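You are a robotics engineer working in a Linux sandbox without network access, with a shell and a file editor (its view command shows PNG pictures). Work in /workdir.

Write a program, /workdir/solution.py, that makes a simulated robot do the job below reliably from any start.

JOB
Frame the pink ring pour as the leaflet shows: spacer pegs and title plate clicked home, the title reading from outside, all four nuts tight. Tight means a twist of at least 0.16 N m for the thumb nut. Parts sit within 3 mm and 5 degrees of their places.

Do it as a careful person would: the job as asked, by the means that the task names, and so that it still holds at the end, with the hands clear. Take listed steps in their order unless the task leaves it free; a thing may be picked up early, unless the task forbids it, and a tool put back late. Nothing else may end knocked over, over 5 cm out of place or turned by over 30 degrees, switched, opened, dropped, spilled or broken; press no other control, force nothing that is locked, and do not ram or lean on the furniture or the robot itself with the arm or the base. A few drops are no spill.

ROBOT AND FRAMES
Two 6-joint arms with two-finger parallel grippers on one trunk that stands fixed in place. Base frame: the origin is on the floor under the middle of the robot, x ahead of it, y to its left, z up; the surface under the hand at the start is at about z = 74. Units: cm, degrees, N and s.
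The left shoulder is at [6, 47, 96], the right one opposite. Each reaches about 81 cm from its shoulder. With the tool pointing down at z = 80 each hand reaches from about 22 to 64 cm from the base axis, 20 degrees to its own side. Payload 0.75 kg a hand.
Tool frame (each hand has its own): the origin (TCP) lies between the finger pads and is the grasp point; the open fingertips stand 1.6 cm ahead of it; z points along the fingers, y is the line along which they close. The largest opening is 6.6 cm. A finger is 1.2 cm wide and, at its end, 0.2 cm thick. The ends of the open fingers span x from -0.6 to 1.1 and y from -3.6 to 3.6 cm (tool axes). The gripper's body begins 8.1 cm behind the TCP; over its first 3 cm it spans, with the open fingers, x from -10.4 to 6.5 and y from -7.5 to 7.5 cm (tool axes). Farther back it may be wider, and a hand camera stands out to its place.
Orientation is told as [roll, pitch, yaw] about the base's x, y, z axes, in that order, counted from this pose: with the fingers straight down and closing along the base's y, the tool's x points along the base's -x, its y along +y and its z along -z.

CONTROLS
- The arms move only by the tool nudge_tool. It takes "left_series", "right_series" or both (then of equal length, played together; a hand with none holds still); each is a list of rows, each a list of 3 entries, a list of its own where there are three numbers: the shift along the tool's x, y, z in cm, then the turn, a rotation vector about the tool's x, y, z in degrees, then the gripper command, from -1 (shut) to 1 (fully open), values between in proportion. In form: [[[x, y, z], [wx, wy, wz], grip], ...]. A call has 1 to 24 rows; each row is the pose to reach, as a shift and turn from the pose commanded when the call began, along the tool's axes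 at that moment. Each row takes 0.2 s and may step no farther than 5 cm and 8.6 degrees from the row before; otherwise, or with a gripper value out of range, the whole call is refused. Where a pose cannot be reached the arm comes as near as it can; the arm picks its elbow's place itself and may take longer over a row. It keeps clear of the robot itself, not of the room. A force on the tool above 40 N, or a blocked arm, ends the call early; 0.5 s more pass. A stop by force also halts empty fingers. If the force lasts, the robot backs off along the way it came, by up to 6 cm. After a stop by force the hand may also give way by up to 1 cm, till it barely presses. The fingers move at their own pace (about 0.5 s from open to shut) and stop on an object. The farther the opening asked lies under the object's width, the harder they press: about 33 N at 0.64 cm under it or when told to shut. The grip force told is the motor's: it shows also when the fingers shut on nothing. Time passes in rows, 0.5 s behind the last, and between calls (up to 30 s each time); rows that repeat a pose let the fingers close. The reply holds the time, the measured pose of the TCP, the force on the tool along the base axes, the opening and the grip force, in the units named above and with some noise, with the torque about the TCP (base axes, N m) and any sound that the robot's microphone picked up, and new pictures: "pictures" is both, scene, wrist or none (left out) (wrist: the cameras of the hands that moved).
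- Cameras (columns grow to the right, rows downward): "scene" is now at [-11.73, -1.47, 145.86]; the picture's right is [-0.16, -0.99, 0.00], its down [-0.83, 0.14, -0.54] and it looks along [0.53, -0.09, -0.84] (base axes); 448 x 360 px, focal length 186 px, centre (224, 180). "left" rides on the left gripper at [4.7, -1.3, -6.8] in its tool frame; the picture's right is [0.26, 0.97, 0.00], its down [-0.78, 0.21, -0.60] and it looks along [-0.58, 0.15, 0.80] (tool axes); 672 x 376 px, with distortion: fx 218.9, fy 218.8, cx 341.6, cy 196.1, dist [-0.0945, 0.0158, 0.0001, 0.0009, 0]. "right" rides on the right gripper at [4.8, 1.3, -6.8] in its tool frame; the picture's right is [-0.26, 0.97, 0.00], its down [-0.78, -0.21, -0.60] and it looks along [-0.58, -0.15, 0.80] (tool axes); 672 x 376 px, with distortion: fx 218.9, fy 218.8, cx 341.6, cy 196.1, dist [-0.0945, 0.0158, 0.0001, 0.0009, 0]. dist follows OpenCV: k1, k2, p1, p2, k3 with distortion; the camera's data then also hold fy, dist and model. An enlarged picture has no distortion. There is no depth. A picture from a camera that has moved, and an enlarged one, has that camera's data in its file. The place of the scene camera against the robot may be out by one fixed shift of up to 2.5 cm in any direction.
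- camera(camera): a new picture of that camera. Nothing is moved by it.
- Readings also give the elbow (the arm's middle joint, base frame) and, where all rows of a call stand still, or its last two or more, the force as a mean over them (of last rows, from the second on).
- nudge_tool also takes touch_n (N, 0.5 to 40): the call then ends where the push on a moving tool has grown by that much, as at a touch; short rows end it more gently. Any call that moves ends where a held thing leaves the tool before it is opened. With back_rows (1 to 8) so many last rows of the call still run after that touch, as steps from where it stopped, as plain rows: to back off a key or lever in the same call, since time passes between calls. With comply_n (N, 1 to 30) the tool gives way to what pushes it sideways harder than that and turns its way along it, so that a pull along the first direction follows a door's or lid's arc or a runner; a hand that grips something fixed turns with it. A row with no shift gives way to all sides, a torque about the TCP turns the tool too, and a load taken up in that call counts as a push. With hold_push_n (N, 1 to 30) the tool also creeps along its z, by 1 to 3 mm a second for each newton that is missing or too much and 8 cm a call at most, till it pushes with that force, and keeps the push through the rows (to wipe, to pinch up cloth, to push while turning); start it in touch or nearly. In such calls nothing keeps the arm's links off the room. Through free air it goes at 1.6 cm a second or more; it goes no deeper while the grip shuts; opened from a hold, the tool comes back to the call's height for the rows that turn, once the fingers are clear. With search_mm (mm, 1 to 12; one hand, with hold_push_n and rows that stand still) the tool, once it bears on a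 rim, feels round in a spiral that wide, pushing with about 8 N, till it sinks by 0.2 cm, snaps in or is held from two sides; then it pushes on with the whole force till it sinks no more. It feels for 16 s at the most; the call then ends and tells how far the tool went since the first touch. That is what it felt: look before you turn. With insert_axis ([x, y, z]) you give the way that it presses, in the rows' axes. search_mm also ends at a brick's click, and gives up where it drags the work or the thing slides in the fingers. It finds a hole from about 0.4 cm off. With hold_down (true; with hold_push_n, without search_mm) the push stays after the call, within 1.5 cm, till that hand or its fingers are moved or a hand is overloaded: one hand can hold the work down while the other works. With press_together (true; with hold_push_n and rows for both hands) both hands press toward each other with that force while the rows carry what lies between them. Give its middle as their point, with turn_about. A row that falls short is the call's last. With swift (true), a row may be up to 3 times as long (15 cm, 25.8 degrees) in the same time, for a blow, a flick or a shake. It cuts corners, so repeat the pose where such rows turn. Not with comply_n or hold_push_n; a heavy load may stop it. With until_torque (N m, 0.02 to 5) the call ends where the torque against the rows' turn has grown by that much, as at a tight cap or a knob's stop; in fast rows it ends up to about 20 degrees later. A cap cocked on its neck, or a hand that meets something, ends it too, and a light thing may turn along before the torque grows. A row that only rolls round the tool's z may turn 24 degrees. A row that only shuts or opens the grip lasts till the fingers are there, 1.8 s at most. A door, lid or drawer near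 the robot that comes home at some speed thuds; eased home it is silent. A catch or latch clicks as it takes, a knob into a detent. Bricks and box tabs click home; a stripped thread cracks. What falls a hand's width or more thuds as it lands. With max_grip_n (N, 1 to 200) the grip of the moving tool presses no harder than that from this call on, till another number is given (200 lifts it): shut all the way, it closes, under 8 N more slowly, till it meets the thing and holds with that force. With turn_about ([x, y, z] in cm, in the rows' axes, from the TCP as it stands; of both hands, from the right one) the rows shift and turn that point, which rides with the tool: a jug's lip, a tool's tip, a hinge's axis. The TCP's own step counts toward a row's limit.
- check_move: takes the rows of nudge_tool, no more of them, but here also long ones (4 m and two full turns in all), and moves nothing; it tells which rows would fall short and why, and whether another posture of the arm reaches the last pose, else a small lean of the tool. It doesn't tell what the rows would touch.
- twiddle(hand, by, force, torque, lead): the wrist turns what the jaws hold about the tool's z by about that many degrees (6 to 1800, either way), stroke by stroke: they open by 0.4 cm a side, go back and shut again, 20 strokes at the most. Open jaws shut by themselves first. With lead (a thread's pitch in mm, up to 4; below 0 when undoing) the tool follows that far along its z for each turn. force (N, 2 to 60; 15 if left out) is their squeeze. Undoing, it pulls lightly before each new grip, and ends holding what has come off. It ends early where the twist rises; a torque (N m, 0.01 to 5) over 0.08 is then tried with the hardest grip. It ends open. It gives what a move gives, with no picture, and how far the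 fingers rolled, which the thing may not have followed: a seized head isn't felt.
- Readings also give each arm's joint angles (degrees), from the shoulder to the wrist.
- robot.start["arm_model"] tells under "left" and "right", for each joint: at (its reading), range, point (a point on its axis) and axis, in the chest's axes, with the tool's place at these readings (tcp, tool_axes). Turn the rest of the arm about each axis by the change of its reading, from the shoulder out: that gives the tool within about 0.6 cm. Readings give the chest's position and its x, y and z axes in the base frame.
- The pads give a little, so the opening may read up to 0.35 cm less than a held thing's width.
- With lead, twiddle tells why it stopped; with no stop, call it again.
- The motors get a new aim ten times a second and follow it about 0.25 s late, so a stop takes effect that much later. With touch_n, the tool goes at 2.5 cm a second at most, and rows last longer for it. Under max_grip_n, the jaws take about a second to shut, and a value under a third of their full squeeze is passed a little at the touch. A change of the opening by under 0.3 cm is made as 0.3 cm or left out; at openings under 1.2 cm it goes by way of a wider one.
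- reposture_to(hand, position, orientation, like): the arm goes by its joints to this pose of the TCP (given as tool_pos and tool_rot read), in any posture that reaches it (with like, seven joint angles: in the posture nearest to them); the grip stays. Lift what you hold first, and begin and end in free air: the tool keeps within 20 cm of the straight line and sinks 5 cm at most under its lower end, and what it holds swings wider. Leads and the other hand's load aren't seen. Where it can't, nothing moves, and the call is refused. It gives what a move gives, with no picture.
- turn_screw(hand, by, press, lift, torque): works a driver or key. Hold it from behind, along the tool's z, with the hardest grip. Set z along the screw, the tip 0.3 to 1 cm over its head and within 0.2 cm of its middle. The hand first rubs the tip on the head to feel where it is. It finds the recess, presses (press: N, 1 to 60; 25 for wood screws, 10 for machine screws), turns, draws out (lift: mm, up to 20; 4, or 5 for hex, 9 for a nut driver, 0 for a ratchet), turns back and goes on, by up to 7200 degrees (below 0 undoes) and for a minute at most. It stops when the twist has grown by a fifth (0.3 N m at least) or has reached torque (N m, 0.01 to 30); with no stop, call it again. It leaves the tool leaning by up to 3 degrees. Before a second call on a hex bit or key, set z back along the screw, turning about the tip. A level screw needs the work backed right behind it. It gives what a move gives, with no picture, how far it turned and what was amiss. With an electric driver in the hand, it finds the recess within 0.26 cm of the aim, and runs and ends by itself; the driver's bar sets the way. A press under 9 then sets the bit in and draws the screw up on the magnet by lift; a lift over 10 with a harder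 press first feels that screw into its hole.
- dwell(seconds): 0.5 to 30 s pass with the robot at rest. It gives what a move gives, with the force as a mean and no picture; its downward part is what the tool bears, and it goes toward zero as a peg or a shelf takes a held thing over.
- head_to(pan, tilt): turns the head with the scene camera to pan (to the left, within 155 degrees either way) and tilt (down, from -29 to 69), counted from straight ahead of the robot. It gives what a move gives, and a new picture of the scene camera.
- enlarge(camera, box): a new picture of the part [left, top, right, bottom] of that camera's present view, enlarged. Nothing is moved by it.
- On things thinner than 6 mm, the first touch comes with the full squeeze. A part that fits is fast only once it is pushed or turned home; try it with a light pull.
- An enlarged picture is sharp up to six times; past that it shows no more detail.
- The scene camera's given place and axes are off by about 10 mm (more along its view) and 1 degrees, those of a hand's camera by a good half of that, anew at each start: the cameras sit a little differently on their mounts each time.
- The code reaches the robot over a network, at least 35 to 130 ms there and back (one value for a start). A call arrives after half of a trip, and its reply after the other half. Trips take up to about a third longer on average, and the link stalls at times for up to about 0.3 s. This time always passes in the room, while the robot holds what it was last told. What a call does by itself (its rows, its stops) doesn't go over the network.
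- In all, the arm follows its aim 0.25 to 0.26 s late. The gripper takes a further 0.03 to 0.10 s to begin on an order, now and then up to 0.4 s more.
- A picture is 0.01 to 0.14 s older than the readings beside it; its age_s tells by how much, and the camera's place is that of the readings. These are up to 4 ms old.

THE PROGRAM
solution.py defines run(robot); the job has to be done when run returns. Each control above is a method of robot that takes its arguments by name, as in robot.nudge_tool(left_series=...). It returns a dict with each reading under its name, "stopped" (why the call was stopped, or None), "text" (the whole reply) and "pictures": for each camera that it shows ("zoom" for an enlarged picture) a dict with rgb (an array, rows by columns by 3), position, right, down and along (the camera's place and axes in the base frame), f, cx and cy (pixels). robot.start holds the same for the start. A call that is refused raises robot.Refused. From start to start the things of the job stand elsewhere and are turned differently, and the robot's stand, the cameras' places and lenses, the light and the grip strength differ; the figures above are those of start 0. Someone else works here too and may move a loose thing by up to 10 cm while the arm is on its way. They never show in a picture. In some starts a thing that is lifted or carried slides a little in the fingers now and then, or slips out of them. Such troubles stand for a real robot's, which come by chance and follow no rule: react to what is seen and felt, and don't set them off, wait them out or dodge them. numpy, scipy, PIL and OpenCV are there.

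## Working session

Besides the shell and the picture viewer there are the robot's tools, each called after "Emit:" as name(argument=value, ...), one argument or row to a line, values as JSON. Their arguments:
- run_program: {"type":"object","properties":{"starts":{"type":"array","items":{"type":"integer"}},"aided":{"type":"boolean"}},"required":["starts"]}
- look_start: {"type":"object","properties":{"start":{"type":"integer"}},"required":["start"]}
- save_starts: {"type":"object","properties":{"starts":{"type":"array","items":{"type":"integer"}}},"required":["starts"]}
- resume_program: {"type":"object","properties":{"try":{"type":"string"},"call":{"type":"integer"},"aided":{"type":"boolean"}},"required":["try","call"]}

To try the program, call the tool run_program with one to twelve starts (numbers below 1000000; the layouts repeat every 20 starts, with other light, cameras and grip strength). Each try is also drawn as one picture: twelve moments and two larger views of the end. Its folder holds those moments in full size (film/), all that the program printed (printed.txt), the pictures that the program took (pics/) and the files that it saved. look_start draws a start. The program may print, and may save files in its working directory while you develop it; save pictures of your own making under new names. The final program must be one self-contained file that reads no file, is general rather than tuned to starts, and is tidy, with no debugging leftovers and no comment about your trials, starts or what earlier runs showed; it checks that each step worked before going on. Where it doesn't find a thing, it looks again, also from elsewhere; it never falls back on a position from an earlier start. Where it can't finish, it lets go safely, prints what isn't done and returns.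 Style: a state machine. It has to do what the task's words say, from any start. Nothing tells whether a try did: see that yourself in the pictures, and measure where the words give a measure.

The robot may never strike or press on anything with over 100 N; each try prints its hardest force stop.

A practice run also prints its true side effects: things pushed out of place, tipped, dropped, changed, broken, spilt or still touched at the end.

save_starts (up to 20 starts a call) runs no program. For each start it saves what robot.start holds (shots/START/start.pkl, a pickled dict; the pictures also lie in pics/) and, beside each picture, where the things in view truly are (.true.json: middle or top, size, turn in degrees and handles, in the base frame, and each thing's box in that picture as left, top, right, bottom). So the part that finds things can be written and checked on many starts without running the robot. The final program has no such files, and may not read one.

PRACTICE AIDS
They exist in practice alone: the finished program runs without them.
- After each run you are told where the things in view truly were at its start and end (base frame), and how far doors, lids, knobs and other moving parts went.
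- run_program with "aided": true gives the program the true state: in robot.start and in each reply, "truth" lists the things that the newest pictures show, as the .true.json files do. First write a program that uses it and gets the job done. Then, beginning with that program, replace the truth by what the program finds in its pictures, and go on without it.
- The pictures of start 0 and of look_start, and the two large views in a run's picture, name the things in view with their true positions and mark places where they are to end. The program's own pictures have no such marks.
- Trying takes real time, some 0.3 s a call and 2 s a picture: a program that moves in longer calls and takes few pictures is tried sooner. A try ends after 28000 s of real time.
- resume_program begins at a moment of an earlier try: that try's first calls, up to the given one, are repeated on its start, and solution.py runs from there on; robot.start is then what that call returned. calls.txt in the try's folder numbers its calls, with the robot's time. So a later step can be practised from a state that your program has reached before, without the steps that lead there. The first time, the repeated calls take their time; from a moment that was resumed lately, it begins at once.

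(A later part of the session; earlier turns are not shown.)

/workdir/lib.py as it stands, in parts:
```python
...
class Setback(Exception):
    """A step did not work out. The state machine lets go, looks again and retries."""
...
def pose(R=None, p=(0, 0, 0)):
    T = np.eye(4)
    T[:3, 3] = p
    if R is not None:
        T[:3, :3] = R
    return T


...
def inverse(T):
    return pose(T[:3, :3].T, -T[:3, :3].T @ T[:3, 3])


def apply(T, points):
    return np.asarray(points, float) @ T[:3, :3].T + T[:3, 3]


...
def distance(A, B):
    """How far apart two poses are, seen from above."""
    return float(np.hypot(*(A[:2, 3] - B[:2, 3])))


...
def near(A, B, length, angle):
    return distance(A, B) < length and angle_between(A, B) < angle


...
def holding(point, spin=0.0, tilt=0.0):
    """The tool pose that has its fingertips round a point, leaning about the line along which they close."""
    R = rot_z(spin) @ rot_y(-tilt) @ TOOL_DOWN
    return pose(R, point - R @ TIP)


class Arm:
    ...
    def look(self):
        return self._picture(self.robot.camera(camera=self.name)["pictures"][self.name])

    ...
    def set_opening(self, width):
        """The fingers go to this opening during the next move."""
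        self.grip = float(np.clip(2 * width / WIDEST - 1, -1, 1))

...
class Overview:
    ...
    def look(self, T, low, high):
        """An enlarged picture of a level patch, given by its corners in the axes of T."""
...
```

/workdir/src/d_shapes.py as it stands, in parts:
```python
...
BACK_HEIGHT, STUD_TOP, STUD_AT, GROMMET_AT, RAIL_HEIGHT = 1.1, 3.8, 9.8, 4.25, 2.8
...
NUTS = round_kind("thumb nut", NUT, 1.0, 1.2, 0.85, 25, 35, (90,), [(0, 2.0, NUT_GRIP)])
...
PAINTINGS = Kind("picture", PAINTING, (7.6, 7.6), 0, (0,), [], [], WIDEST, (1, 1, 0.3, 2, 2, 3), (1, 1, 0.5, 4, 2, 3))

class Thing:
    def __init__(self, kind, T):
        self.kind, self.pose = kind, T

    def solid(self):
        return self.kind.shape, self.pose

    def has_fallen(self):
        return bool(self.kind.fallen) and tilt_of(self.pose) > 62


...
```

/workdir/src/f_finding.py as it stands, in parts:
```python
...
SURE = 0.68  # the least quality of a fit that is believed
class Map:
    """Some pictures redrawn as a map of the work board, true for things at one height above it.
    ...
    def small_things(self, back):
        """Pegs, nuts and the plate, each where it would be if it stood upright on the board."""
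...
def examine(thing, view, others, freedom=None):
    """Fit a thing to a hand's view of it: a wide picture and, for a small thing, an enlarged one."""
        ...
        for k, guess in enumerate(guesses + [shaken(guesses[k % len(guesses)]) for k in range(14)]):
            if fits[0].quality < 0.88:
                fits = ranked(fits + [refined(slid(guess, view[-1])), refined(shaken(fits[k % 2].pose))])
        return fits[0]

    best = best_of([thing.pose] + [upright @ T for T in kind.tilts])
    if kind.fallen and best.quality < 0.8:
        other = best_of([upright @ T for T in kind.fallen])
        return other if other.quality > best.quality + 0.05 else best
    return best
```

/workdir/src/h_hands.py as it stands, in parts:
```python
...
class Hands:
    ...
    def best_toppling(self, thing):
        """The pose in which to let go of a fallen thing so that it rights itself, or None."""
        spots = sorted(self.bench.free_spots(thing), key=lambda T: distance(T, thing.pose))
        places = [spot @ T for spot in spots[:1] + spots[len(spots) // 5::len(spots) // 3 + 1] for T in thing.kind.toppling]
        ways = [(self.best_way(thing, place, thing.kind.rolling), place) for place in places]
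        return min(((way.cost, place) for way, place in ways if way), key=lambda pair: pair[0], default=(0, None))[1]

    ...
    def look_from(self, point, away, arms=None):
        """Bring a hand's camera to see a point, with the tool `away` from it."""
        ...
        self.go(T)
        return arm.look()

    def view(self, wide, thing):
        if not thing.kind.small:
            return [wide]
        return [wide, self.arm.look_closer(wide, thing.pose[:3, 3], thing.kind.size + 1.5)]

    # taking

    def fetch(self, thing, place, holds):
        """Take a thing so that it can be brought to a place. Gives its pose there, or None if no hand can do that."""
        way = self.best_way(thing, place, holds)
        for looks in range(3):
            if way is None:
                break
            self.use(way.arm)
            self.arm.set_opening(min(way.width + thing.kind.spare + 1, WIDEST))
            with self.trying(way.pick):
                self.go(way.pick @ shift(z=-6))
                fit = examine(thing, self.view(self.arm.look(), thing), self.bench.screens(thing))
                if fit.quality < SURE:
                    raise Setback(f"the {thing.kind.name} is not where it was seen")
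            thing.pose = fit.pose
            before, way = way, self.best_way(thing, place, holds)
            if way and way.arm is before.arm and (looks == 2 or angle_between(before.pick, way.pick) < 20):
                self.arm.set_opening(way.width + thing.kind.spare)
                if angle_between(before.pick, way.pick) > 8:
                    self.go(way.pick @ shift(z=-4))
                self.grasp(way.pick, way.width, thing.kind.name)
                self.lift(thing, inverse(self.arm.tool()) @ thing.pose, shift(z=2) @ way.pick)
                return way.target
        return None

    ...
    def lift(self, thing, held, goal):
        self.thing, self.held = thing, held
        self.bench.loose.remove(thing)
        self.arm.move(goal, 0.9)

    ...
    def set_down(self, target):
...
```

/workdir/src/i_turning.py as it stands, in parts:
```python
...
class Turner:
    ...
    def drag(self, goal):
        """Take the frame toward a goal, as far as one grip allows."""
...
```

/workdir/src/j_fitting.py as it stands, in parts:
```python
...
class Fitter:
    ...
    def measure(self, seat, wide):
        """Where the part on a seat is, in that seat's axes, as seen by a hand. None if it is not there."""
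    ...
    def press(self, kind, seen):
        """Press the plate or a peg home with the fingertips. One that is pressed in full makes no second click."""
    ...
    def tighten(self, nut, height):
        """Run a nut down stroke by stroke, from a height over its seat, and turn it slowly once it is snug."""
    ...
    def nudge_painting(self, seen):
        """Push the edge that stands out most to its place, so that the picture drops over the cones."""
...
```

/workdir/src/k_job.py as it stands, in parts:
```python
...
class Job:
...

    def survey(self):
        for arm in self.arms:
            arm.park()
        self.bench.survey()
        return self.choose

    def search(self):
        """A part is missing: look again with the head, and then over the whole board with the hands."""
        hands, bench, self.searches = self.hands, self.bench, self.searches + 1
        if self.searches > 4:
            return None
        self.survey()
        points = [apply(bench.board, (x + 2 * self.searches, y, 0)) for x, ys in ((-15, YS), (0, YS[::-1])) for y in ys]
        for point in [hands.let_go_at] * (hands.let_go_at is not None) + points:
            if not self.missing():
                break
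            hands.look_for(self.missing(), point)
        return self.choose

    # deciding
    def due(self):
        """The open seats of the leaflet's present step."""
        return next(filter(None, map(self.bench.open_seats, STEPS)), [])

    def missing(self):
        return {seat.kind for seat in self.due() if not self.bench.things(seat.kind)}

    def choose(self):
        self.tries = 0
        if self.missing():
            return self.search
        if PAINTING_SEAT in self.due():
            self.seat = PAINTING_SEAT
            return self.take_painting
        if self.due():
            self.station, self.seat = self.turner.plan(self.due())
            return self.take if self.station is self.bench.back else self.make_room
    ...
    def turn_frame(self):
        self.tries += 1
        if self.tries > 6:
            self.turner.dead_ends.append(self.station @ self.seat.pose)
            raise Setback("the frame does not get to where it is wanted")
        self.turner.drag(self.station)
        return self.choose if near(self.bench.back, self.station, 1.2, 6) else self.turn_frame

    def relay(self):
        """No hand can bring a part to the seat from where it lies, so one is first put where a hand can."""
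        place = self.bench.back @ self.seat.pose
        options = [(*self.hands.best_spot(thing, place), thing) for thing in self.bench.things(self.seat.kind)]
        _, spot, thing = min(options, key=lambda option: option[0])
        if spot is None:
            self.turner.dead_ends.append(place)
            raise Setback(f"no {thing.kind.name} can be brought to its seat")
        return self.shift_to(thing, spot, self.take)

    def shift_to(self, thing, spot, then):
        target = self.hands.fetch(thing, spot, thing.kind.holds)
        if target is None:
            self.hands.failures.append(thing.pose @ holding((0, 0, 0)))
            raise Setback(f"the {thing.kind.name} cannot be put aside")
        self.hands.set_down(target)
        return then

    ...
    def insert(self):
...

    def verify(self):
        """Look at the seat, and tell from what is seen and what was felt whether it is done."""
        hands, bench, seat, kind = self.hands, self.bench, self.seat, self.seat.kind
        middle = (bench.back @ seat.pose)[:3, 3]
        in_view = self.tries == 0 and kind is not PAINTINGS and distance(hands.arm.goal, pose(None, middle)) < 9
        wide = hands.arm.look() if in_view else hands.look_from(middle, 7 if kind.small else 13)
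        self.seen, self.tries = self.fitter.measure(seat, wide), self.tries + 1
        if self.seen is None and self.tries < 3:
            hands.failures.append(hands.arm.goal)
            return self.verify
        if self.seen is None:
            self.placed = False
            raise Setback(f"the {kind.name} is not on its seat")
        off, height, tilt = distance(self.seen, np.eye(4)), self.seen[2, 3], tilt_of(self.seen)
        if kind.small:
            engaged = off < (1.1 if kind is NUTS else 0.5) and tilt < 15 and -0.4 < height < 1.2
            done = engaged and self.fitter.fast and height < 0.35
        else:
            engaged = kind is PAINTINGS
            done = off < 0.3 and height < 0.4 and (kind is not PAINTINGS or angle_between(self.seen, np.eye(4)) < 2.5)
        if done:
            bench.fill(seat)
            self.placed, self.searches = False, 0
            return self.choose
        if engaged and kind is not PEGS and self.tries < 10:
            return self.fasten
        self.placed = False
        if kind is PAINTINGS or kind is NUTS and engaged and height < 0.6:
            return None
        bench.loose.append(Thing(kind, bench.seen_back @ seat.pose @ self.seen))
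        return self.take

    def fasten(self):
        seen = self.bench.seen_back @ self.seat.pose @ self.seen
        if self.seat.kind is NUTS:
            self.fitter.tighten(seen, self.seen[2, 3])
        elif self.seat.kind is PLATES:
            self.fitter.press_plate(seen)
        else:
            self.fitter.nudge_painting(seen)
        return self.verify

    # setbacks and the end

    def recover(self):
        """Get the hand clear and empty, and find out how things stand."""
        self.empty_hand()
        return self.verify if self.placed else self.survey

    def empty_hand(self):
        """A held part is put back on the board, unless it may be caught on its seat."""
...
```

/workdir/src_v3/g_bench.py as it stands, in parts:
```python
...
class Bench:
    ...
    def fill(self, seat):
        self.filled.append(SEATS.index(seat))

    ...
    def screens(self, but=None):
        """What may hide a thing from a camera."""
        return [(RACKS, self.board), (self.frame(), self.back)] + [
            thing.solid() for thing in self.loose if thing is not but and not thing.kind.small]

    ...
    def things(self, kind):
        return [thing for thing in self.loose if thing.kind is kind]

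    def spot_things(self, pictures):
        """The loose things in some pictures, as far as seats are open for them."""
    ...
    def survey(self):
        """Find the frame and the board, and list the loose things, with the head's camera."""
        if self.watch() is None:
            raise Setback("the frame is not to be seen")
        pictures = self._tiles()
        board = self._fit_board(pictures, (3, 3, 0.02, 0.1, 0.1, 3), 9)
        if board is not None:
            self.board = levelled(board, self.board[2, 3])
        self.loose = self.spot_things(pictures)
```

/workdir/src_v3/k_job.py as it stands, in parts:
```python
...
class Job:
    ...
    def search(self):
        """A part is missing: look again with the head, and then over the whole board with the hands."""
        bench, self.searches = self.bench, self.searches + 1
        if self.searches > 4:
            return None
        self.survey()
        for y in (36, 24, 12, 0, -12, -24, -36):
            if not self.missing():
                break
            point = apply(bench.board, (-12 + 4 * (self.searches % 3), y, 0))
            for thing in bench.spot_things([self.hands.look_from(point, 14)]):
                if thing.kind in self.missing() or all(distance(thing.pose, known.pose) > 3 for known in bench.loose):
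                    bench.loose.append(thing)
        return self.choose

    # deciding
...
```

```bash
cd /workdir; cat src/dev.py; cat sb.sh seg.sh x2.py; ./sb.sh 035 | cut -c1-200 | head -80
```

```text
# ======== development harness (not part of the final program)
import pickle, os, sys, time, traceback, json, glob
np.set_printoptions(precision=2, suppress=True, linewidth=200)
class Recorder:
    def __init__(s, robot):
        s._r = robot; s.start = robot.start; s.Refused = robot.Refused; s.log = []; s.n = 0; s.t = 0; s.truth = {}
        s._rec('start', {}, robot.start)
    def _rec(s, name, k, r):
        e = {a: v for a, v in r.items() if a != 'pictures'}
        e['pictures'] = {c: {a: v for a, v in p.items() if a != 'rgb'} for c, p in (r.get('pictures') or {}).items()}
        s.t = r.get('time_s', s.t); s.log.append((s.n, name, k, e))
    def __getattr__(s, name):
        if name.startswith('_'): raise AttributeError(name)
        f = getattr(s._r, name)
        def g(**k):
            s.n += 1
            try: r = f(**k)
            except s.Refused as e:
                s.log.append((s.n, name, k, {'refused': str(e)})); raise
            s._rec(name, k, r)
            x = [l for l in r.get('text', '').split('\n') if l and not l.startswith(('left_', 'right_', 'chest', 'head pan', 'time_s', 'left joints', 'right joints', 'taken', 'truth', 'stops so far'))]
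            if x and name not in ('camera', 'enlarge'): print('    #%d %.0fs %s: %s' % (s.n, s.t, name, ' | '.join(x)[:400]))
            return r
        return g
    def __reduce__(s): return (dict, ())
    def save(s): pickle.dump(s.log, open('log.pkl', 'wb'))
class Replay:
    class Refused(Exception): pass
    def __init__(s, folder):
        s.folder = folder; s.log = pickle.load(open(folder + '/log.pkl', 'rb')); s.i = 0; s.n = s.log[0][0]; s.t = 0
        have = sorted({int(os.path.basename(f).split('_')[0]) for f in glob.glob(folder + '/pics/*.png')} - {0}); want = [e[0] for e in s.log[1:] if e[3].get('pictures')]
        s.num = dict(zip(want[::-1], have[::-1])); s.start = s.get(0)
    def get(s, i):
        n, name, k, e = s.log[i]
        if 'refused' in e: raise s.Refused(e['refused'])
        e = dict(e); s.t = e.get('time_s', s.t)
        fs = {c: '%s/pics/%03d_%s.png' % (s.folder, s.num.get(n, 0), c) for c in e['pictures']}
        e['pictures'] = {c: dict(p, rgb=np.ascontiguousarray(cv2.imread(fs[c])[..., ::-1])) for c, p in e['pictures'].items() if os.path.exists(fs[c])}
        return e
    def seek(s, n): s.i = [e[0] for e in s.log].index(n); s.n = n
    def __getattr__(s, name):
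        if name.startswith('_'): raise AttributeError(name)
        def g(**k):
            s.i += 1; s.n += 1
            if s.i >= len(s.log) or s.log[s.i][1] != name: raise SystemExit('replay diverges at call %d: %s' % (s.n, name))
            return s.get(s.i)
        return g
    def __reduce__(s): return (dict, ())
    def save(s): pass
def overlay(fit, k=0, sc=1):
    o = fit.outlines[k]; a = sum(len(x.points) for x in fit.outlines[:k]); m = fit.matched[a:a + len(o.points)]
    im = cv2.resize(o.picture.rgb[..., ::-1].copy(), None, fx=sc, fy=sc, interpolation=cv2.INTER_CUBIC)
    for (u, v), g in zip(o.picture.pixels(apply(fit.pose, o.points)), m):
        cv2.circle(im, (int((u + .5) * sc * 16 - 8), int((v + .5) * sc * 16 - 8)), 14, (0, 255, 0) if g else (255, 0, 255), -1, cv2.LINE_AA, 4)
    return im
def drawn(picture, items, sc=1):
    im = cv2.resize(picture.rgb[..., ::-1].copy(), None, fx=sc, fy=sc, interpolation=cv2.INTER_CUBIC)
    for shape, T in items:
        for u, v in Outline(picture, shape, T).pixels:
            cv2.circle(im, (int((u + .5) * sc * 16 - 8), int((v + .5) * sc * 16 - 8)), 14, (0, 255, 0), -1, cv2.LINE_AA, 4)
    return im
def sheet(ims, cols, path='/workdir/v/a.png', sc=1):
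    H = max(i.shape[0] for i in ims); W = max(i.shape[1] for i in ims); rows = -(-len(ims) // cols)
    out = np.zeros((rows * H, cols * W, 3), np.uint8)
    for k, i in enumerate(ims): out[k // cols * H:k // cols * H + i.shape[0], k % cols * W:k % cols * W + i.shape[1]] = i
    cv2.imwrite(path, out if sc == 1 else cv2.resize(out, None, fx=sc, fy=sc, interpolation=cv2.INTER_AREA))
def P(T): return np.r_[T[:3, 3], yaw_of(T), tilt_of(T)]
def attach(job, r):
    job.robot = job.overview.robot = r
    for a in job.arms: a.robot = r
def checkpoint(job, tag=''):
    r = job.robot
    if isinstance(r, Recorder): pickle.dump((r.n, r.t, job), open('ck_%04d_%s.pkl' % (r.n, tag), 'wb')); r.save()
    print('== #%d %.0fs %s' % (r.n, r.t, tag))
def restore(r, folder, n):
    n, t, job = pickle.load(open(sorted(glob.glob('/workdir/runs/%s/ck_%04d_*.pkl' % (folder, n)))[-1], 'rb'))
    attach(job, r)
    if isinstance(r, Recorder): r.n = n; r.log[0] = (n,) + r.log[0][1:]
    return job
def truths(name, start):
    return [t for t in json.load(open('/workdir/shots/%d/pics/000_scene.true.json' % (start % 20)))['things'] if t['name'] == name]
def this_start(): return int(os.getcwd().split('start')[-1].split('_')[0])
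def harness(robot, main):
    r = Recorder(robot); keep = sys.stdout; sys.stdout = open('out.txt', 'w', buffering=1)
    try: main(r)
    except Exception: traceback.print_exc(file=sys.stdout); print('CRASH', traceback.format_exc()[-300:], file=keep)
    finally: r.save(); sys.stdout = keep
def revive(p): p.smooth = cv2.GaussianBlur(p.rgb.astype(np.float32), (0, 0), 0.7); return p
def shape_fit(views, fn, par, rounds=5, reaches=(10, 6, 4, 3), free=(.5, .5, .5, 5, 5, 5)):
    keys = list(par); par = dict(par)
    for k in range(rounds):
        H = np.eye(len(keys)); g = np.zeros(len(keys)); fits = []
        for v in views:
            fit = Fit([v[0]], fn(**par), v[1], free, reaches); v[1] = T = fit.pose; fits.append(fit)
            if not fit.outlines: continue
            o = fit.outlines[0]; eye = apply(inverse(T), v[0].camera[:3, 3]); r = o.misses(T); pts = o.points; J = []
            for key in keys:
                Q = np.concatenate([p.edges(eye) for p in fn(**dict(par, **{key: par[key] + 1e-4}))])[:, :3]
                if len(Q) == len(o.kept): o.points = Q[o.kept]; J.append((o.misses(T) - r) / 1e-4); o.points = pts
                else: J.append(0 * r)
            J = np.stack(J, 1); J[abs(J) > 500] = 0; K = np.stack([(o.misses(T @ twist(e * 1e-3)) - r) / 1e-3 for e in np.eye(6)], 1)
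            w = (o.weights / (1 + (r / (3 if k < rounds - 2 else 1.2)) ** 2) ** 2)[:, None]; M = np.linalg.inv(K.T @ (K * w) + np.diag(1 / np.array(free) ** 2)); C = J.T @ (K * w)
            H += J.T @ (J * w) - C @ M @ C.T; g += J.T @ (w[:, 0] * r) - C @ M @ (K.T @ (w[:, 0] * r))
        for key, x in zip(keys, np.clip(-np.linalg.solve(H, g), -.1, .1)): par[key] += x
    print({k: round(float(v), 3) for k, v in par.items()}, np.array([f.quality for f in fits]))
    return par, fits
def keep(name, im):
    cv2.imwrite(name + '.jpg', im)
def say(a, tag=''):
    T = a.tool(); print('  %-10s #%d tip %s miss %s rot %s F %s w %.2f' % (tag, a.robot.n, apply(T, TIP), apply(T, TIP) - apply(a.goal, TIP), turn_of(T @ inverse(a.goal)), a.force, a.width))

KINDS={k.name:k for k in (PEGS,NUTS,PLATES,DRILLED_RAILS,LOWER_RAILS,UPPER_RAILS,PAINTINGS)}
def kind_named(n): return KINDS[n]
Kind.__reduce__=lambda k:(kind_named,(k.name,))
Picture.__getstate__=lambda p:{k:v for k,v in p.__dict__.items() if k!='smooth'}
def _set(p,d): p.__dict__.update(d); revive(p)
Picture.__setstate__=_set
def seat_numbered(i): return SEATS[i]
Seat.__reduce__=lambda s:(seat_numbered,(SEATS.index(s),))
NOW={'r':None,'draw':True}
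def _n(): return NOW['r'].n if NOW['r'] is not None else -1
def _keepfit(fit,tag):
    if NOW['draw'] and fit.outlines and isinstance(NOW['r'],Recorder):
        ims=[overlay(fit,k) for k in range(len(fit.outlines))]
        for k,im in enumerate(ims): cv2.imwrite('f_%04d_%s%d.jpg'%(_n(),tag,k),im)
def _wrap(owner,name,after):
    f=getattr(owner,name) if not isinstance(owner,dict) else owner[name]
    def g(*a,**k):
        t=time.process_time(); res=f(*a,**k); after(res,time.process_time()-t,*a,**k); return res
    g.__name__=name
    if isinstance(owner,dict): owner[name]=g
    else: setattr(owner,name,g)
def _ex(fit,t,thing,view,*a,**k):
    print('  examine %s #%d q %.2f %s (was %s) %.1fs'%(thing.kind.name,_n(),fit.quality,P(fit.pose),P(thing.pose),t)); _keepfit(fit,'ex')
def _wa(res,t,b,*a,**k): print('  watch #%d %s %s %.1fs'%(_n(),res is not None,P(b.back),t))
def _lo(res,t,b,arm,wide,*a,**k):
    print('  locate #%d %s d %s'%(_n(),P(b.seen_back),twist_of(inverse(b.back)@b.seen_back)))
def _fd(res,t,h,target,until,rubbing): print('    feel_down #%d until %.2f -> %.2f F %s'%(_n(),until,res,h.arm.force))
def _ru(res,t,a,radius,sink): print('    rub #%d r %.2f tip %s F %s'%(_n(),radius,apply(a.tool(),TIP),a.force))
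def _le(res,t,tu,poses): print('    lead #%d %s want %s w %.2f F %s'%(_n(),res,P(poses[-1]),tu.hands.arm.width,tu.hands.arm.force))
def _cn(res,t,f,place,height):
    a=f.hands.arm; print('    centre #%d h %.2f nut %s moved %s miss %s over %.2f %s'%(_n(),height,res[0][:3,3],(res[0]-place)[:2,3],(res[0][:3,3]-apply(a.tool(),(0,0,1.2)))[:2],apply(a.tool(),TIP)[2]-place[2,3]+1.2,res[1]))
def _ch(res,t,h,view):
    print('  held #%d %s %s w %.2f'%(_n(),res,twist_of(h.held),h.arm.width))
    if NOW['draw'] and isinstance(NOW['r'],Recorder):
        for k,v in enumerate(view[-1:] if h.thing.kind.small else view): cv2.imwrite('f_%04d_held%d.jpg'%(_n(),k),drawn(v,[h.thing.solid()]))
def _me(res,t,f,seat,wide): print('  measured #%d %s %s fast %s'%(_n(),seat.kind.name,None if res is None else P(res),f.fast))
def _sv(res,t,b):
    print('  survey %.1fs'%t,'; '.join('%s %s'%(x.kind.name,P(x.pose)[[0,1,3]].round(1)) for x in b.loose))
def _pl(res,t,tu,seats): print('  plan %.1fs back %s seat %d stay %s'%(t,P(res[0]),SEATS.index(res[1]),res[0] is tu.bench.back))
def _gr(res,t,h,goal,width,name): say(h.arm,'grasp '+h.arm.name)
def _lu(res,t,h,target,height,*a,**k): say(h.arm,'lineup %.2f'%h.height_over(target))
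def _br(res,t,h,target,height,*a,**k): print('    bring #%d h %.2f -> %.2f F %s'%(_n(),height,h.height_over(target),h.arm.force))
def _ro(res,t,a,angle,*b,**k): print('    roll #%d %.0f j6 %.0f z %.2f w %.2f %s'%(_n(),angle,a.joints[5],a.tool()[2,3],a.width,a.stopped or ''))
def _bs(res,t,h,thing,place=None): print('  best_spot %.1fs %s %.2f %s'%(t,thing.kind.name,res[0],None if res[1] is None else P(res[1])))
def _bg(res,t,tu,route): print('  grip %.1fs %s %s n %d/%d'%(t,res[0].name,apply(res[2],TIP),res[3],len(route)))
def _cl(res,t,c,arm): print('  learned %s %d offsets %s back %s'%(arm.name,res,arm.offsets,P(c.back)))
_wrap(globals(),'examine',_ex); _wrap(Bench,'watch',_wa); _wrap(Bench,'locate',_lo); _wrap(Hands,'feel_down',_fd); _wrap(Arm,'rub',_ru); _wrap(Turner,'_lead',_le); _wrap(Fitter,'_centre_on_nut',_cn); _wrap(Hands,'check_hold',_ch); _wrap(Fitter,'measure',_me); _wrap(Bench,'survey',_sv)
_wrap(Turner,'plan',_pl); _wrap(Hands,'grasp',_gr); _wrap(Hands,'line_up',_lu); _wrap(Hands,'bring',_br); _wrap(Arm,'roll_to',_ro); _wrap(Hands,'best_spot',_bs)
_wrap(Turner,'_best_grip',_bg); _wrap(Calibration,'learn',_cl)
class Stop(Exception): pass
_step=Job.step
def _dev_step(job,state):
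    NOW['r']=job.robot; job.state_name=state.__name__
    checkpoint(job,state.__name__)
    if NOW.get('stop') and NOW['stop'](job,state.__name__): raise Stop()
    return _step(job,state)
Job.step=_dev_step
def go(r,stop=None):
    """Run the job from the start, or from the checkpoint whose readings match robot.start."""
    NOW['stop']=stop; NOW['r']=r; t=r.start.get('time_s',0); job=None; state='prepare'
    if t>0:
        for f in sorted(glob.glob('/workdir/runs/%s_start%d/ck_*.pkl'%(NOW.get('from','*'),this_start())))[::-1]:
            try: n,tt,j=pickle.load(open(f,'rb'))
            except Exception: continue
            if abs(tt-t)<0.051 and abs(j.arms[0].width-r.start['left_width'])<0.03:
                job=j; attach(job,r); r.n=n; r.log[0]=(n,)+r.log[0][1:]; state=job.state_name; print('resumed from',f); break
        assert job, 'no checkpoint at %s'%t
    else: job=Job(r)
    try: job.run(getattr(job,state))
    except Stop: print('stopped')
    print('END steps %d setbacks %d t %.0f filled %d'%(job.steps,job.setbacks,r.t,len(job.bench.filled) if job.bench else 0))
    print('END steps %d setbacks %d t %.0f filled %d'%(job.steps,job.setbacks,r.t,len(job.bench.filled) if job.bench else 0),file=sys.__stdout__)
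    return job
#!/bin/bash
# sb.sh run : list the setbacks
for d in runs/$1_start*; do echo "--- $d"; awk '/^== /{s=$2" "$3} /^[a-zA-Z_]+: |^Not done|^END|^stopped|Error/{print "   ",s,$0}' $d/out.txt | cut -c1-170; done
#!/bin/bash
# seg.sh folder n0 n1 : part of a log
awk -v a=$2 -v b=$3 '/^== #/{n=substr($2,2)+0} n>=a&&n<=b' runs/$1/out.txt | cut -c1-${4:-190}
def drop(job,kind,R,height,spot):
    h,b=job.hands,job.bench
    things=sorted(b.things(kind),key=lambda t:(h.best_way(t,None,kind.holds) or Way(99,0,0,0,0,0)).cost)
    thing=things[0]
    arm=h.best_way(thing,None,kind.holds).arm
    target=h.fetch(thing,None,kind.holds)
    if h.thing is None: print('no fetch'); return
    a=h.arm
    a.travel(shift(z=height)@pose(R@a.goal[:3,:3],a.goal[:3,3]),0,rest=3)
    h.thing=None; a.open_to(5); a.withdraw()
--- runs/035_start20
    #112 173s relay: the spacer peg is not where it was seen
    #303 486s take: the drilled rail is not where it was seen
    #1052 1733s END steps 102 setbacks 2 t 1742 filled 14
--- runs/035_start21
    #114 181s take: the spacer peg is not where it was seen
    #125 193s take: the fingers missed the spacer peg
    #182 277s take: the left arm was stopped: out of reach
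    #336 520s relay: the lower rail cannot be put aside
    #348 542s relay: the lower rail cannot be put aside
    #1189 1858s END steps 119 setbacks 5 t 1866 filled 14
--- runs/035_start22
    #175 279s take: the spacer peg is not where it was seen
    #190 306s relay: no spacer peg can be brought to its seat
    #306 505s make_room: the fingers missed the upper rail
    #328 537s make_room: the fingers missed the upper rail
    #348 566s make_room: the fingers missed the upper rail
    #369 598s make_room: the fingers missed the upper rail
    #579 912s take: the right arm was stopped: stopped in row 3 (right hand): the held thing left the tool; the commanded pose is now the measured one
    #591 930s stopped
    #591 930s END steps 76 setbacks 7 t 930 filled 9
--- runs/035_start24
    #293 473s make_room: the title plate is not where it was seen
    #1145 1822s END steps 104 setbacks 1 t 1830 filled 14
--- runs/035_start25
    #370 577s take: the fingers missed the upper rail
    #536 823s fasten: the right arm was stopped: stopped in row 22 (right hand): the held thing left the tool; the commanded pose is now the measured one
    #654 1035s verify: the thumb nut is not on its seat
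    #1114 1697s relay: no thumb nut can be brought to its seat
    #1181 1799s Not done: thumb nut, title plate.
    #1181 1799s END steps 113 setbacks 4 t 1803 filled 12
--- runs/035_start26
    #182 278s relay: the spacer peg is not where it was seen
    #309 483s insert: the right arm was stopped: stopped in row 4 (right hand): the held thing left the tool; the commanded pose is now the measured one
    #314 489s verify: the drilled rail is not on its seat
    #472 701s insert: the right arm was stopped: stopped in row 5 (right hand): the held thing left the tool; the commanded pose is now the measured one
    #477 706s verify: the lower rail is not on its seat
    #600 881s insert: the right arm was stopped: stopped in row 1 (right hand): the held thing left the tool; the commanded pose is now the measured one
    #608 890s verify: the upper rail is not on its seat
    #611 894s stopped
    #611 894s END steps 74 setbacks 7 t 894 filled 8
--- runs/035_start29
    #334 531s make_room: the title plate is not where it was seen
    #1112 1794s END steps 98 setbacks 1 t 1807 filled 14
--- runs/035_start30
    #85 135s take: the spacer peg is not where it was seen
    #592 936s fasten: the right arm was stopped: stopped in row 12 (right hand): the held thing left the tool; the commanded pose is now the measured one
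    #704 1132s fasten: the right arm was stopped: stopped in row 16 (right hand): the held thing left the tool; the commanded pose is now the measured one
    #863 1392s verify: the thumb nut is not on its seat
    #952 1524s Not done: thumb nut, title plate.
    #952 1524s END steps 98 setbacks 4 t 1527 filled 12
--- runs/035_start34
    #268 416s make_room: the title plate is not where it was seen
    #1014 1553s turn_frame: the frame does not get to where it is wanted
    #1261 1907s END steps 106 setbacks 2 t 1916 filled 14
--- runs/035_start35
    #711 1100s turn_frame: the frame does not get to where it is wanted
    #1081 1681s verify: the thumb nut is not on its seat
    #1170 1819s Not done: thumb nut, title plate.
    #1170 1819s END steps 103 setbacks 2 t 1823 filled 12
--- runs/035_start37
    #1063 1687s END steps 91 setbacks 0 t 1700 filled 14
--- runs/035_start38
    #54 86s take: the fingers missed the spacer peg
    #1005 1307s take: the spacer peg is not where it was seen
    #1064 1396s insert: the spacer peg does not go in
    #1130 1501s insert: the spacer peg is not to be seen in the fingers
    #1182 1582s insert: the left arm was stopped: out of reach
    #1471 2010s stopped
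    #1471 2010s END steps 130 setbacks 5 t 2010 filled 1
```

```bash
cd /workdir; grep -h "measured.*peg" runs/035_start38/out.txt | head -30; grep -h "measured.*peg" runs/03[0-5]_start*/out.txt | grep -v "None" | awk '{print}' | sed 's/[][]/ /g' | awk '{printf "%s off %.2f h %.2f tilt %.1f\n", $NF, sqrt($5*$5+$6*$6), $7, $9}' | sort | awk '{print}' | (head -40; echo ...; tail -70) | column -c 200
```

```text
  measured #105 spacer peg [-0.01 -0.03  0.11 -0.17  2.54] fast True
  measured #134 spacer peg [-0.22  0.18  0.13  1.24 22.23] fast True
  measured #167 spacer peg [-0.03  0.03  0.05 -0.14  0.27] fast False
  measured #206 spacer peg [-0.04  0.04  0.06  0.17  0.46] fast False
  measured #244 spacer peg [-0.02  0.03  0.04 -0.14  0.49] fast False
  measured #283 spacer peg [-0.02  0.03  0.06 -0.14  0.42] fast False
  measured #315 spacer peg [-0.06  0.02  0.04 -0.14  0.23] fast False
  measured #355 spacer peg [-0.02  0.03  0.04 -0.14  0.68] fast False
  measured #389 spacer peg [-0.03  0.01  0.04 -0.14  0.21] fast False
  measured #431 spacer peg [-0.    0.01  0.03 -0.14  0.47] fast False
  measured #463 spacer peg [-0.01  0.01  0.01  0.17  0.56] fast False
  measured #498 spacer peg [-0.01  0.02  0.03 -0.14  0.56] fast False
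  measured #537 spacer peg [-0.02  0.01  0.02 -0.14  0.5 ] fast False
  measured #568 spacer peg [-0.03  0.01  0.03 -0.14  0.47] fast False
  measured #603 spacer peg [-0.03  0.01  0.03 -0.14  0.37] fast False
  measured #635 spacer peg [-0.03  0.01  0.04 -0.14  0.35] fast False
  measured #674 spacer peg [-0.05  0.01  0.04 -0.14  0.4 ] fast False
  measured #712 spacer peg [-0.05  0.03  0.03  0.16  0.42] fast False
  measured #751 spacer peg [-0.05  0.02  0.05 -0.2   0.5 ] fast False
  measured #788 spacer peg [-0.04  0.02  0.03 -0.16  0.48] fast False
  measured #821 spacer peg [-0.05  0.01  0.05  0.16  0.83] fast False
  measured #860 spacer peg [-0.04  0.02  0.03  0.16  0.65] fast False
  measured #896 spacer peg [-0.03  0.02  0.02 -0.17  0.58] fast False
  measured #935 spacer peg [-0.06  0.02  0.06  0.07  1.63] fast False
  measured #967 spacer peg [-0.06  0.02  0.06 -0.16  1.29] fast False
  measured #1005 spacer peg [-0.06  0.03  0.06  0.07  1.02] fast False
  measured #1253 spacer peg [-1.58  1.09 -0.04 -0.48  1.46] fast False
  measured #1295 spacer peg None fast False
  measured #1300 spacer peg [-0.05 -0.04  0.03 -0.17  0.81] fast False
  measured #1333 spacer peg [-0.04 -0.02  0.03 -0.2   0.46] fast Falsebash: column: command not found
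```

```bash
cd /workdir; python3 - <<'EOF'
import re
def sub(path, old, new):
    s=open(path).read(); assert s.count(old)==1, (path, old, s.count(old)); open(path,'w').write(s.replace(old,new))

# ---- shapes: things that only a hand has seen
sub('src/d_shapes.py', '''class Thing:
    def __init__(self, kind, T):
        self.kind, self.pose = kind, T
''', '''class Thing:
    """A loose part. `remembered` marks one that a hand has seen, and that the head may not see."""

    def __init__(self, kind, T, remembered=False):
        self.kind, self.pose, self.remembered = kind, T, remembered
''')
sub('src/f_finding.py', 'return other if other.quality > best.quality + 0.05 else best', 'return other if other.quality > max(best.quality + 0.05, 0.78) else best')

# ---- bench
sub('src/g_bench.py', '''    def survey(self):
''', '''    def spot_on_frame(self, pictures):
        """The small things that lie on top of the frame, away from its studs."""
        found = Map(pictures, self.board, BACK_HEIGHT + RAIL_HEIGHT + 1, ()).small_things(self.back)
        places = [abs(apply(inverse(self.back), thing.pose[:3, 3])[:2]) for thing in found]
        return [thing for thing, xy in zip(found, places) if xy.max() < 11.3 and np.linalg.norm(xy - STUD_AT) > 1.2]

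    def is_new(self, thing):
        return all(distance(thing.pose, other.pose) > 1.9 for other in self.things(thing.kind))

    def survey(self):
''')
sub('src/g_bench.py', '''        self.loose = self.spot_things(pictures)
''', '''        self.loose = [thing for thing in self.loose if thing.remembered]
        self.loose += list(filter(self.is_new, self.spot_things(pictures)))
''')

# ---- hands
sub('src/h_hands.py', '''    # taking

''', '''    def look_for(self, kinds, point):
        """Look round a point with a hand, and list the things of some kinds that were not known yet."""
        bench = self.bench
        for arm in self.arms:
            arm.set_opening(WIDEST)
        wide = self.look_from(point, 10)
        for thing in bench.spot_things([wide]) + bench.spot_on_frame([wide]):
            if thing.kind in kinds and bench.is_new(thing):
                fit = examine(thing, self.view(wide, thing), bench.screens())
                if fit.quality >= SURE and bench.is_new(Thing(thing.kind, fit.pose)):
                    bench.loose.append(Thing(thing.kind, fit.pose, True))

    # taking

''')
sub('src/h_hands.py', '''                if fit.quality < SURE:
                    raise Setback(f"the {thing.kind.name} is not where it was seen")
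''', '''                if fit.quality < SURE:
                    thing.remembered = False
                    raise Setback(f"the {thing.kind.name} is not where it was seen")
''')
sub('src/h_hands.py', '''        self.thing, self.held = thing, held
''', '''        self.thing, self.held, thing.remembered = thing, held, False
''')

# ---- job
sub('src/k_job.py', '''        hands, bench, self.searches = self.hands, self.bench, self.searches + 1
        if self.searches > 4:
            return None
        self.survey()
        points = [apply(bench.board, (x + 2 * self.searches, y, 0)) for x, ys in ((-15, YS), (0, YS[::-1])) for y in ys]
        for point in [hands.let_go_at] * (hands.let_go_at is not None) + points:
            if not self.missing():
                break
            hands.look_for(self.missing(), point)
        return self.choose
''', '''        bench, self.searches = self.bench, self.searches + 1
        if self.searches > 4:
            return None
        self.survey()
        points = [apply(bench.board, (x + 2 * self.searches, side * y, 0))
                  for x, side in ((-15, 1), (-2, -1)) for y in range(-30, 31, 12)]
        if self.seat:
            points.insert(0, apply(bench.back @ self.seat.pose, (0, 0, -2)))
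        for point in points:
            if self.missing():
                self.hands.look_for(self.missing(), point)
        return self.choose
''')
sub('src/k_job.py', '''    def missing(self):
        return {seat.kind for seat in self.due() if not self.bench.things(seat.kind)}

    def choose(self):
        self.tries = 0
        if self.missing():
            return self.search
''', '''    def missing(self):
        """The kinds of which fewer parts are known than that step needs."""
        kinds = [seat.kind for seat in self.due()]
        return {kind for kind in kinds if len(self.bench.things(kind)) < kinds.count(kind)}

    def choose(self):
        self.tries = 0
        if any(not self.searches or not self.bench.things(kind) for kind in self.missing()):
            return self.search
        if any(thing.has_fallen() for thing in self.bench.loose):
            return self.stand_up
''')
sub('src/k_job.py', '''        self.tries += 1
        if self.tries > 6:
            self.turner.dead_ends.append(self.station @ self.seat.pose)
            raise Setback("the frame does not get to where it is wanted")
        self.turner.drag(self.station)
        return self.choose if near(self.bench.back, self.station, 1.2, 6) else self.turn_frame
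''', '''        self.tries += 1
        self.turner.drag(self.station)
        if self.tries < 6 and not near(self.bench.back, self.station, 0.8 + 0.5 * self.tries, 3 + 3 * self.tries):
            return self.turn_frame
        self.turner.tried.append(self.station)
        return self.choose

    def stand_up(self):
        """Swing a fallen peg or nut most of the way upright, and let it settle on its foot."""
        hands, thing = self.hands, next(thing for thing in self.bench.loose if thing.has_fallen())
        place = hands.best_toppling(thing)
        if place is None:
            thing.remembered = False
            hands.failures.append(thing.pose @ holding((0, 0, 0)))
            raise Setback(f"no hand reaches the fallen {thing.kind.name}")
        target = hands.fetch(thing, place, thing.kind.rolling)
        if target is None:
            return self.choose
        hands.set_down(target)
        return self.survey
''')
sub('src/k_job.py', '''            self.hands.failures.append(thing.pose @ holding((0, 0, 0)))
            raise Setback(f"the {thing.kind.name} cannot be put aside")
        self.hands.set_down(target)
''', '''            self.hands.failures.append(thing.pose @ holding((0, 0, 0)))
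            return self.choose
        self.hands.set_down(target)
''')
s=open('src/k_job.py').read()
a=s.index('    def verify(self):'); b=s.index('    # setbacks and the end')
s=s[:a]+'''    def verify(self):
        """Look at the seat, and tell from what is seen and what was felt whether it is done."""
        hands, bench, seat, kind = self.hands, self.bench, self.seat, self.seat.kind
        middle = (bench.back @ seat.pose)[:3, 3]
        in_view = self.tries == 0 and kind is not PAINTINGS and distance(hands.arm.goal, pose(None, middle)) < 9
        wide = hands.arm.look() if in_view else hands.look_from(middle, 7 if kind.small else 13)
        self.seen, self.tries = self.fitter.measure(seat, wide), self.tries + 1
        engaged, done = self.fitter.judge(kind, self.seen)
        if done:
            bench.fill(seat)
            self.placed, self.searches, self.turner.tried = False, 0, []
            return self.choose
        if engaged:
            self.doubts = 0
            return self.fasten if self.tries < 12 else None
        self.doubts += 1
        if self.doubts < (2 if self.seen is not None and not self.fitter.fast else 3):
            hands.failures.append(hands.arm.goal)
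            return self.verify
        self.placed = False
        if self.seen is None:
            raise Setback(f"the {kind.name} is not on its seat")
        bench.loose.append(Thing(kind, bench.seen_back @ seat.pose @ self.seen, True))
        return self.choose

    def fasten(self):
        kind, seen = self.seat.kind, self.bench.seen_back @ self.seat.pose @ self.seen
        if kind is NUTS:
            self.fitter.tighten(seen, self.seen[2, 3])
        elif kind is PAINTINGS:
            self.fitter.nudge_painting(seen)
        else:
            self.fitter.press(kind, seen)
        return self.verify

'''+s[b:]
open('src/k_job.py','w').write(s)
EOF
grep -n "tries" src/k_job.py
```

```text
18:        self.steps = self.setbacks = self.tries = self.searches = self.homeward = 0
91:        self.tries = 0
117:        self.tries += 1
119:        if self.tries < 6 and not near(self.bench.back, self.station, 0.8 + 0.5 * self.tries, 3 + 3 * self.tries):
167:        self.place, self.tries = inverse(self.bench.back) @ target, 0
177:        self.placed, self.tries = True, self.tries + 1
179:            self.tries = 0
181:        if self.tries < 3:
191:        in_view = self.tries == 0 and kind is not PAINTINGS and distance(hands.arm.goal, pose(None, middle)) < 9
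193:        self.seen, self.tries = self.fitter.measure(seat, wide), self.tries + 1
201:            return self.fasten if self.tries < 12 else None
```

```bash
cd /workdir; cat > st3.py <<'EOF'
import re,glob,sys,numpy as np
np.set_printoptions(precision=2,suppress=True,linewidth=200)
D={}
for f in sorted(glob.glob('runs/%s_start*/out.txt'%sys.argv[1])):
    if '035_start38' in f: continue
    for l in open(f):
        m=re.match(r'\s+measured #(\d+) (.*?) \[(.*)\] fast (\w+)',l)
        if m:
            v=np.array(m[3].split(),float); D.setdefault((m[2],m[4]),[]).append((np.hypot(*v[:2]),v[2],v[4],abs(v[3])))
for k,v in sorted(D.items()):
    v=np.array(v); print(k,len(v))
    for i,n in enumerate(('off','h','tilt','yaw')): print('    ',n,np.percentile(v[:,i],[0,5,25,50,75,90,95,100]))
print(np.array(D.get(('spacer peg','False'),[])))
EOF
python3 st3.py '03[2-5]'
```

```text
('drilled rail', 'False') 15
     off [0.04 0.04 0.05 0.06 0.09 0.1  0.11 0.11]
     h [-0.13 -0.11 -0.09 -0.05 -0.01  0.02  0.04  0.05]
     tilt [0.07 0.18 0.45 0.7  0.86 0.99 1.17 1.53]
     yaw [0.   0.04 0.14 0.25 0.46 0.53 0.56 0.57]
('lower rail', 'False') 14
     off [0.02 0.04 0.07 0.1  0.13 0.14 0.14 0.14]
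     h [-0.06 -0.06 -0.02  0.03  0.1   0.19  0.24  0.31]
     tilt [0.05 0.1  0.29 0.51 0.56 0.7  0.87 1.12]
     yaw [0.02 0.03 0.04 0.1  0.23 0.46 0.51 0.58]
('picture', 'False') 15
     off [0.01 0.01 0.03 0.03 0.05 0.07 0.07 0.08]
     h [-0.07 -0.06 -0.04  0.    0.04  0.05  0.05  0.06]
     tilt [0.12 0.13 0.38 0.48 0.6  0.73 0.81 0.92]
     yaw [0.03 0.04 0.21 0.48 0.52 0.57 0.63 0.71]
('spacer peg', 'False') 3
     off [0.22 0.23 0.29 0.37 0.7  0.91 0.97 1.04]
     h [0.32 0.33 0.37 0.42 0.53 0.59 0.61 0.63]
     tilt [ 9.61 10.11 12.09 14.56 23.73 29.23 31.07 32.9 ]
     yaw [0.08 0.15 0.41 0.74 4.01 5.97 6.63 7.28]
('spacer peg', 'True') 60
     off [0.   0.01 0.02 0.03 0.05 0.07 0.09 0.15]
     h [-0.01  0.01  0.04  0.06  0.08  0.12  0.14  0.15]
     tilt [0.16 0.2  0.26 0.46 1.54 2.53 3.1  4.83]
     yaw [0.   0.   0.02 0.07 0.12 0.15 0.19 0.23]
('thumb nut', 'False') 123
     off [0.01 0.02 0.05 0.06 0.08 0.11 0.15 0.73]
     h [-0.15 -0.07  0.08  0.27  0.46  0.54  0.57  0.65]
     tilt [ 0.31  0.67  1.12  1.33  1.75  3.06  5.61 16.4 ]
     yaw [0.   0.02 0.14 0.71 1.86 2.37 2.69 4.16]
('thumb nut', 'True') 39
     off [0.01 0.03 0.06 0.07 0.08 0.09 0.1  0.11]
     h [-0.23 -0.17 -0.08 -0.05 -0.02  0.02  0.05  0.06]
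     tilt [0.12 0.27 0.71 0.98 1.37 2.13 2.37 5.83]
     yaw [0.   0.   0.06 0.44 1.16 1.54 1.72 2.22]
('title plate', 'False') 6
     off [0.04 0.04 0.07 0.07 0.12 0.14 0.14 0.14]
     h [0.05 0.06 0.08 0.11 0.14 0.16 0.17 0.18]
     tilt [0.21 0.28 0.47 0.56 0.64 0.67 0.68 0.7 ]
     yaw [0.   0.02 0.09 0.19 0.28 0.38 0.41 0.45]
('title plate', 'True') 6
     off [0.01 0.02 0.05 0.08 0.12 0.13 0.14 0.14]
     h [-0.1  -0.09 -0.07 -0.06 -0.04 -0.04 -0.04 -0.04]
     tilt [1.21 1.24 1.43 1.74 3.41 4.96 5.46 5.96]
     yaw [0.   0.01 0.02 0.1  0.22 0.23 0.24 0.24]
('upper rail', 'False') 29
     off [0.02 0.03 0.04 0.07 0.09 0.12 0.15 0.24]
     h [-0.11 -0.09 -0.05 -0.02  0.01  0.11  0.48  0.73]
     tilt [0.07 0.14 0.22 0.61 0.74 0.91 3.03 4.39]
     yaw [0.   0.02 0.08 0.16 0.27 0.39 0.43 0.47]
[[ 0.37  0.42 14.56  0.74]
 [ 0.22  0.32  9.61  0.08]
 [ 1.04  0.63 32.9   7.28]]
```

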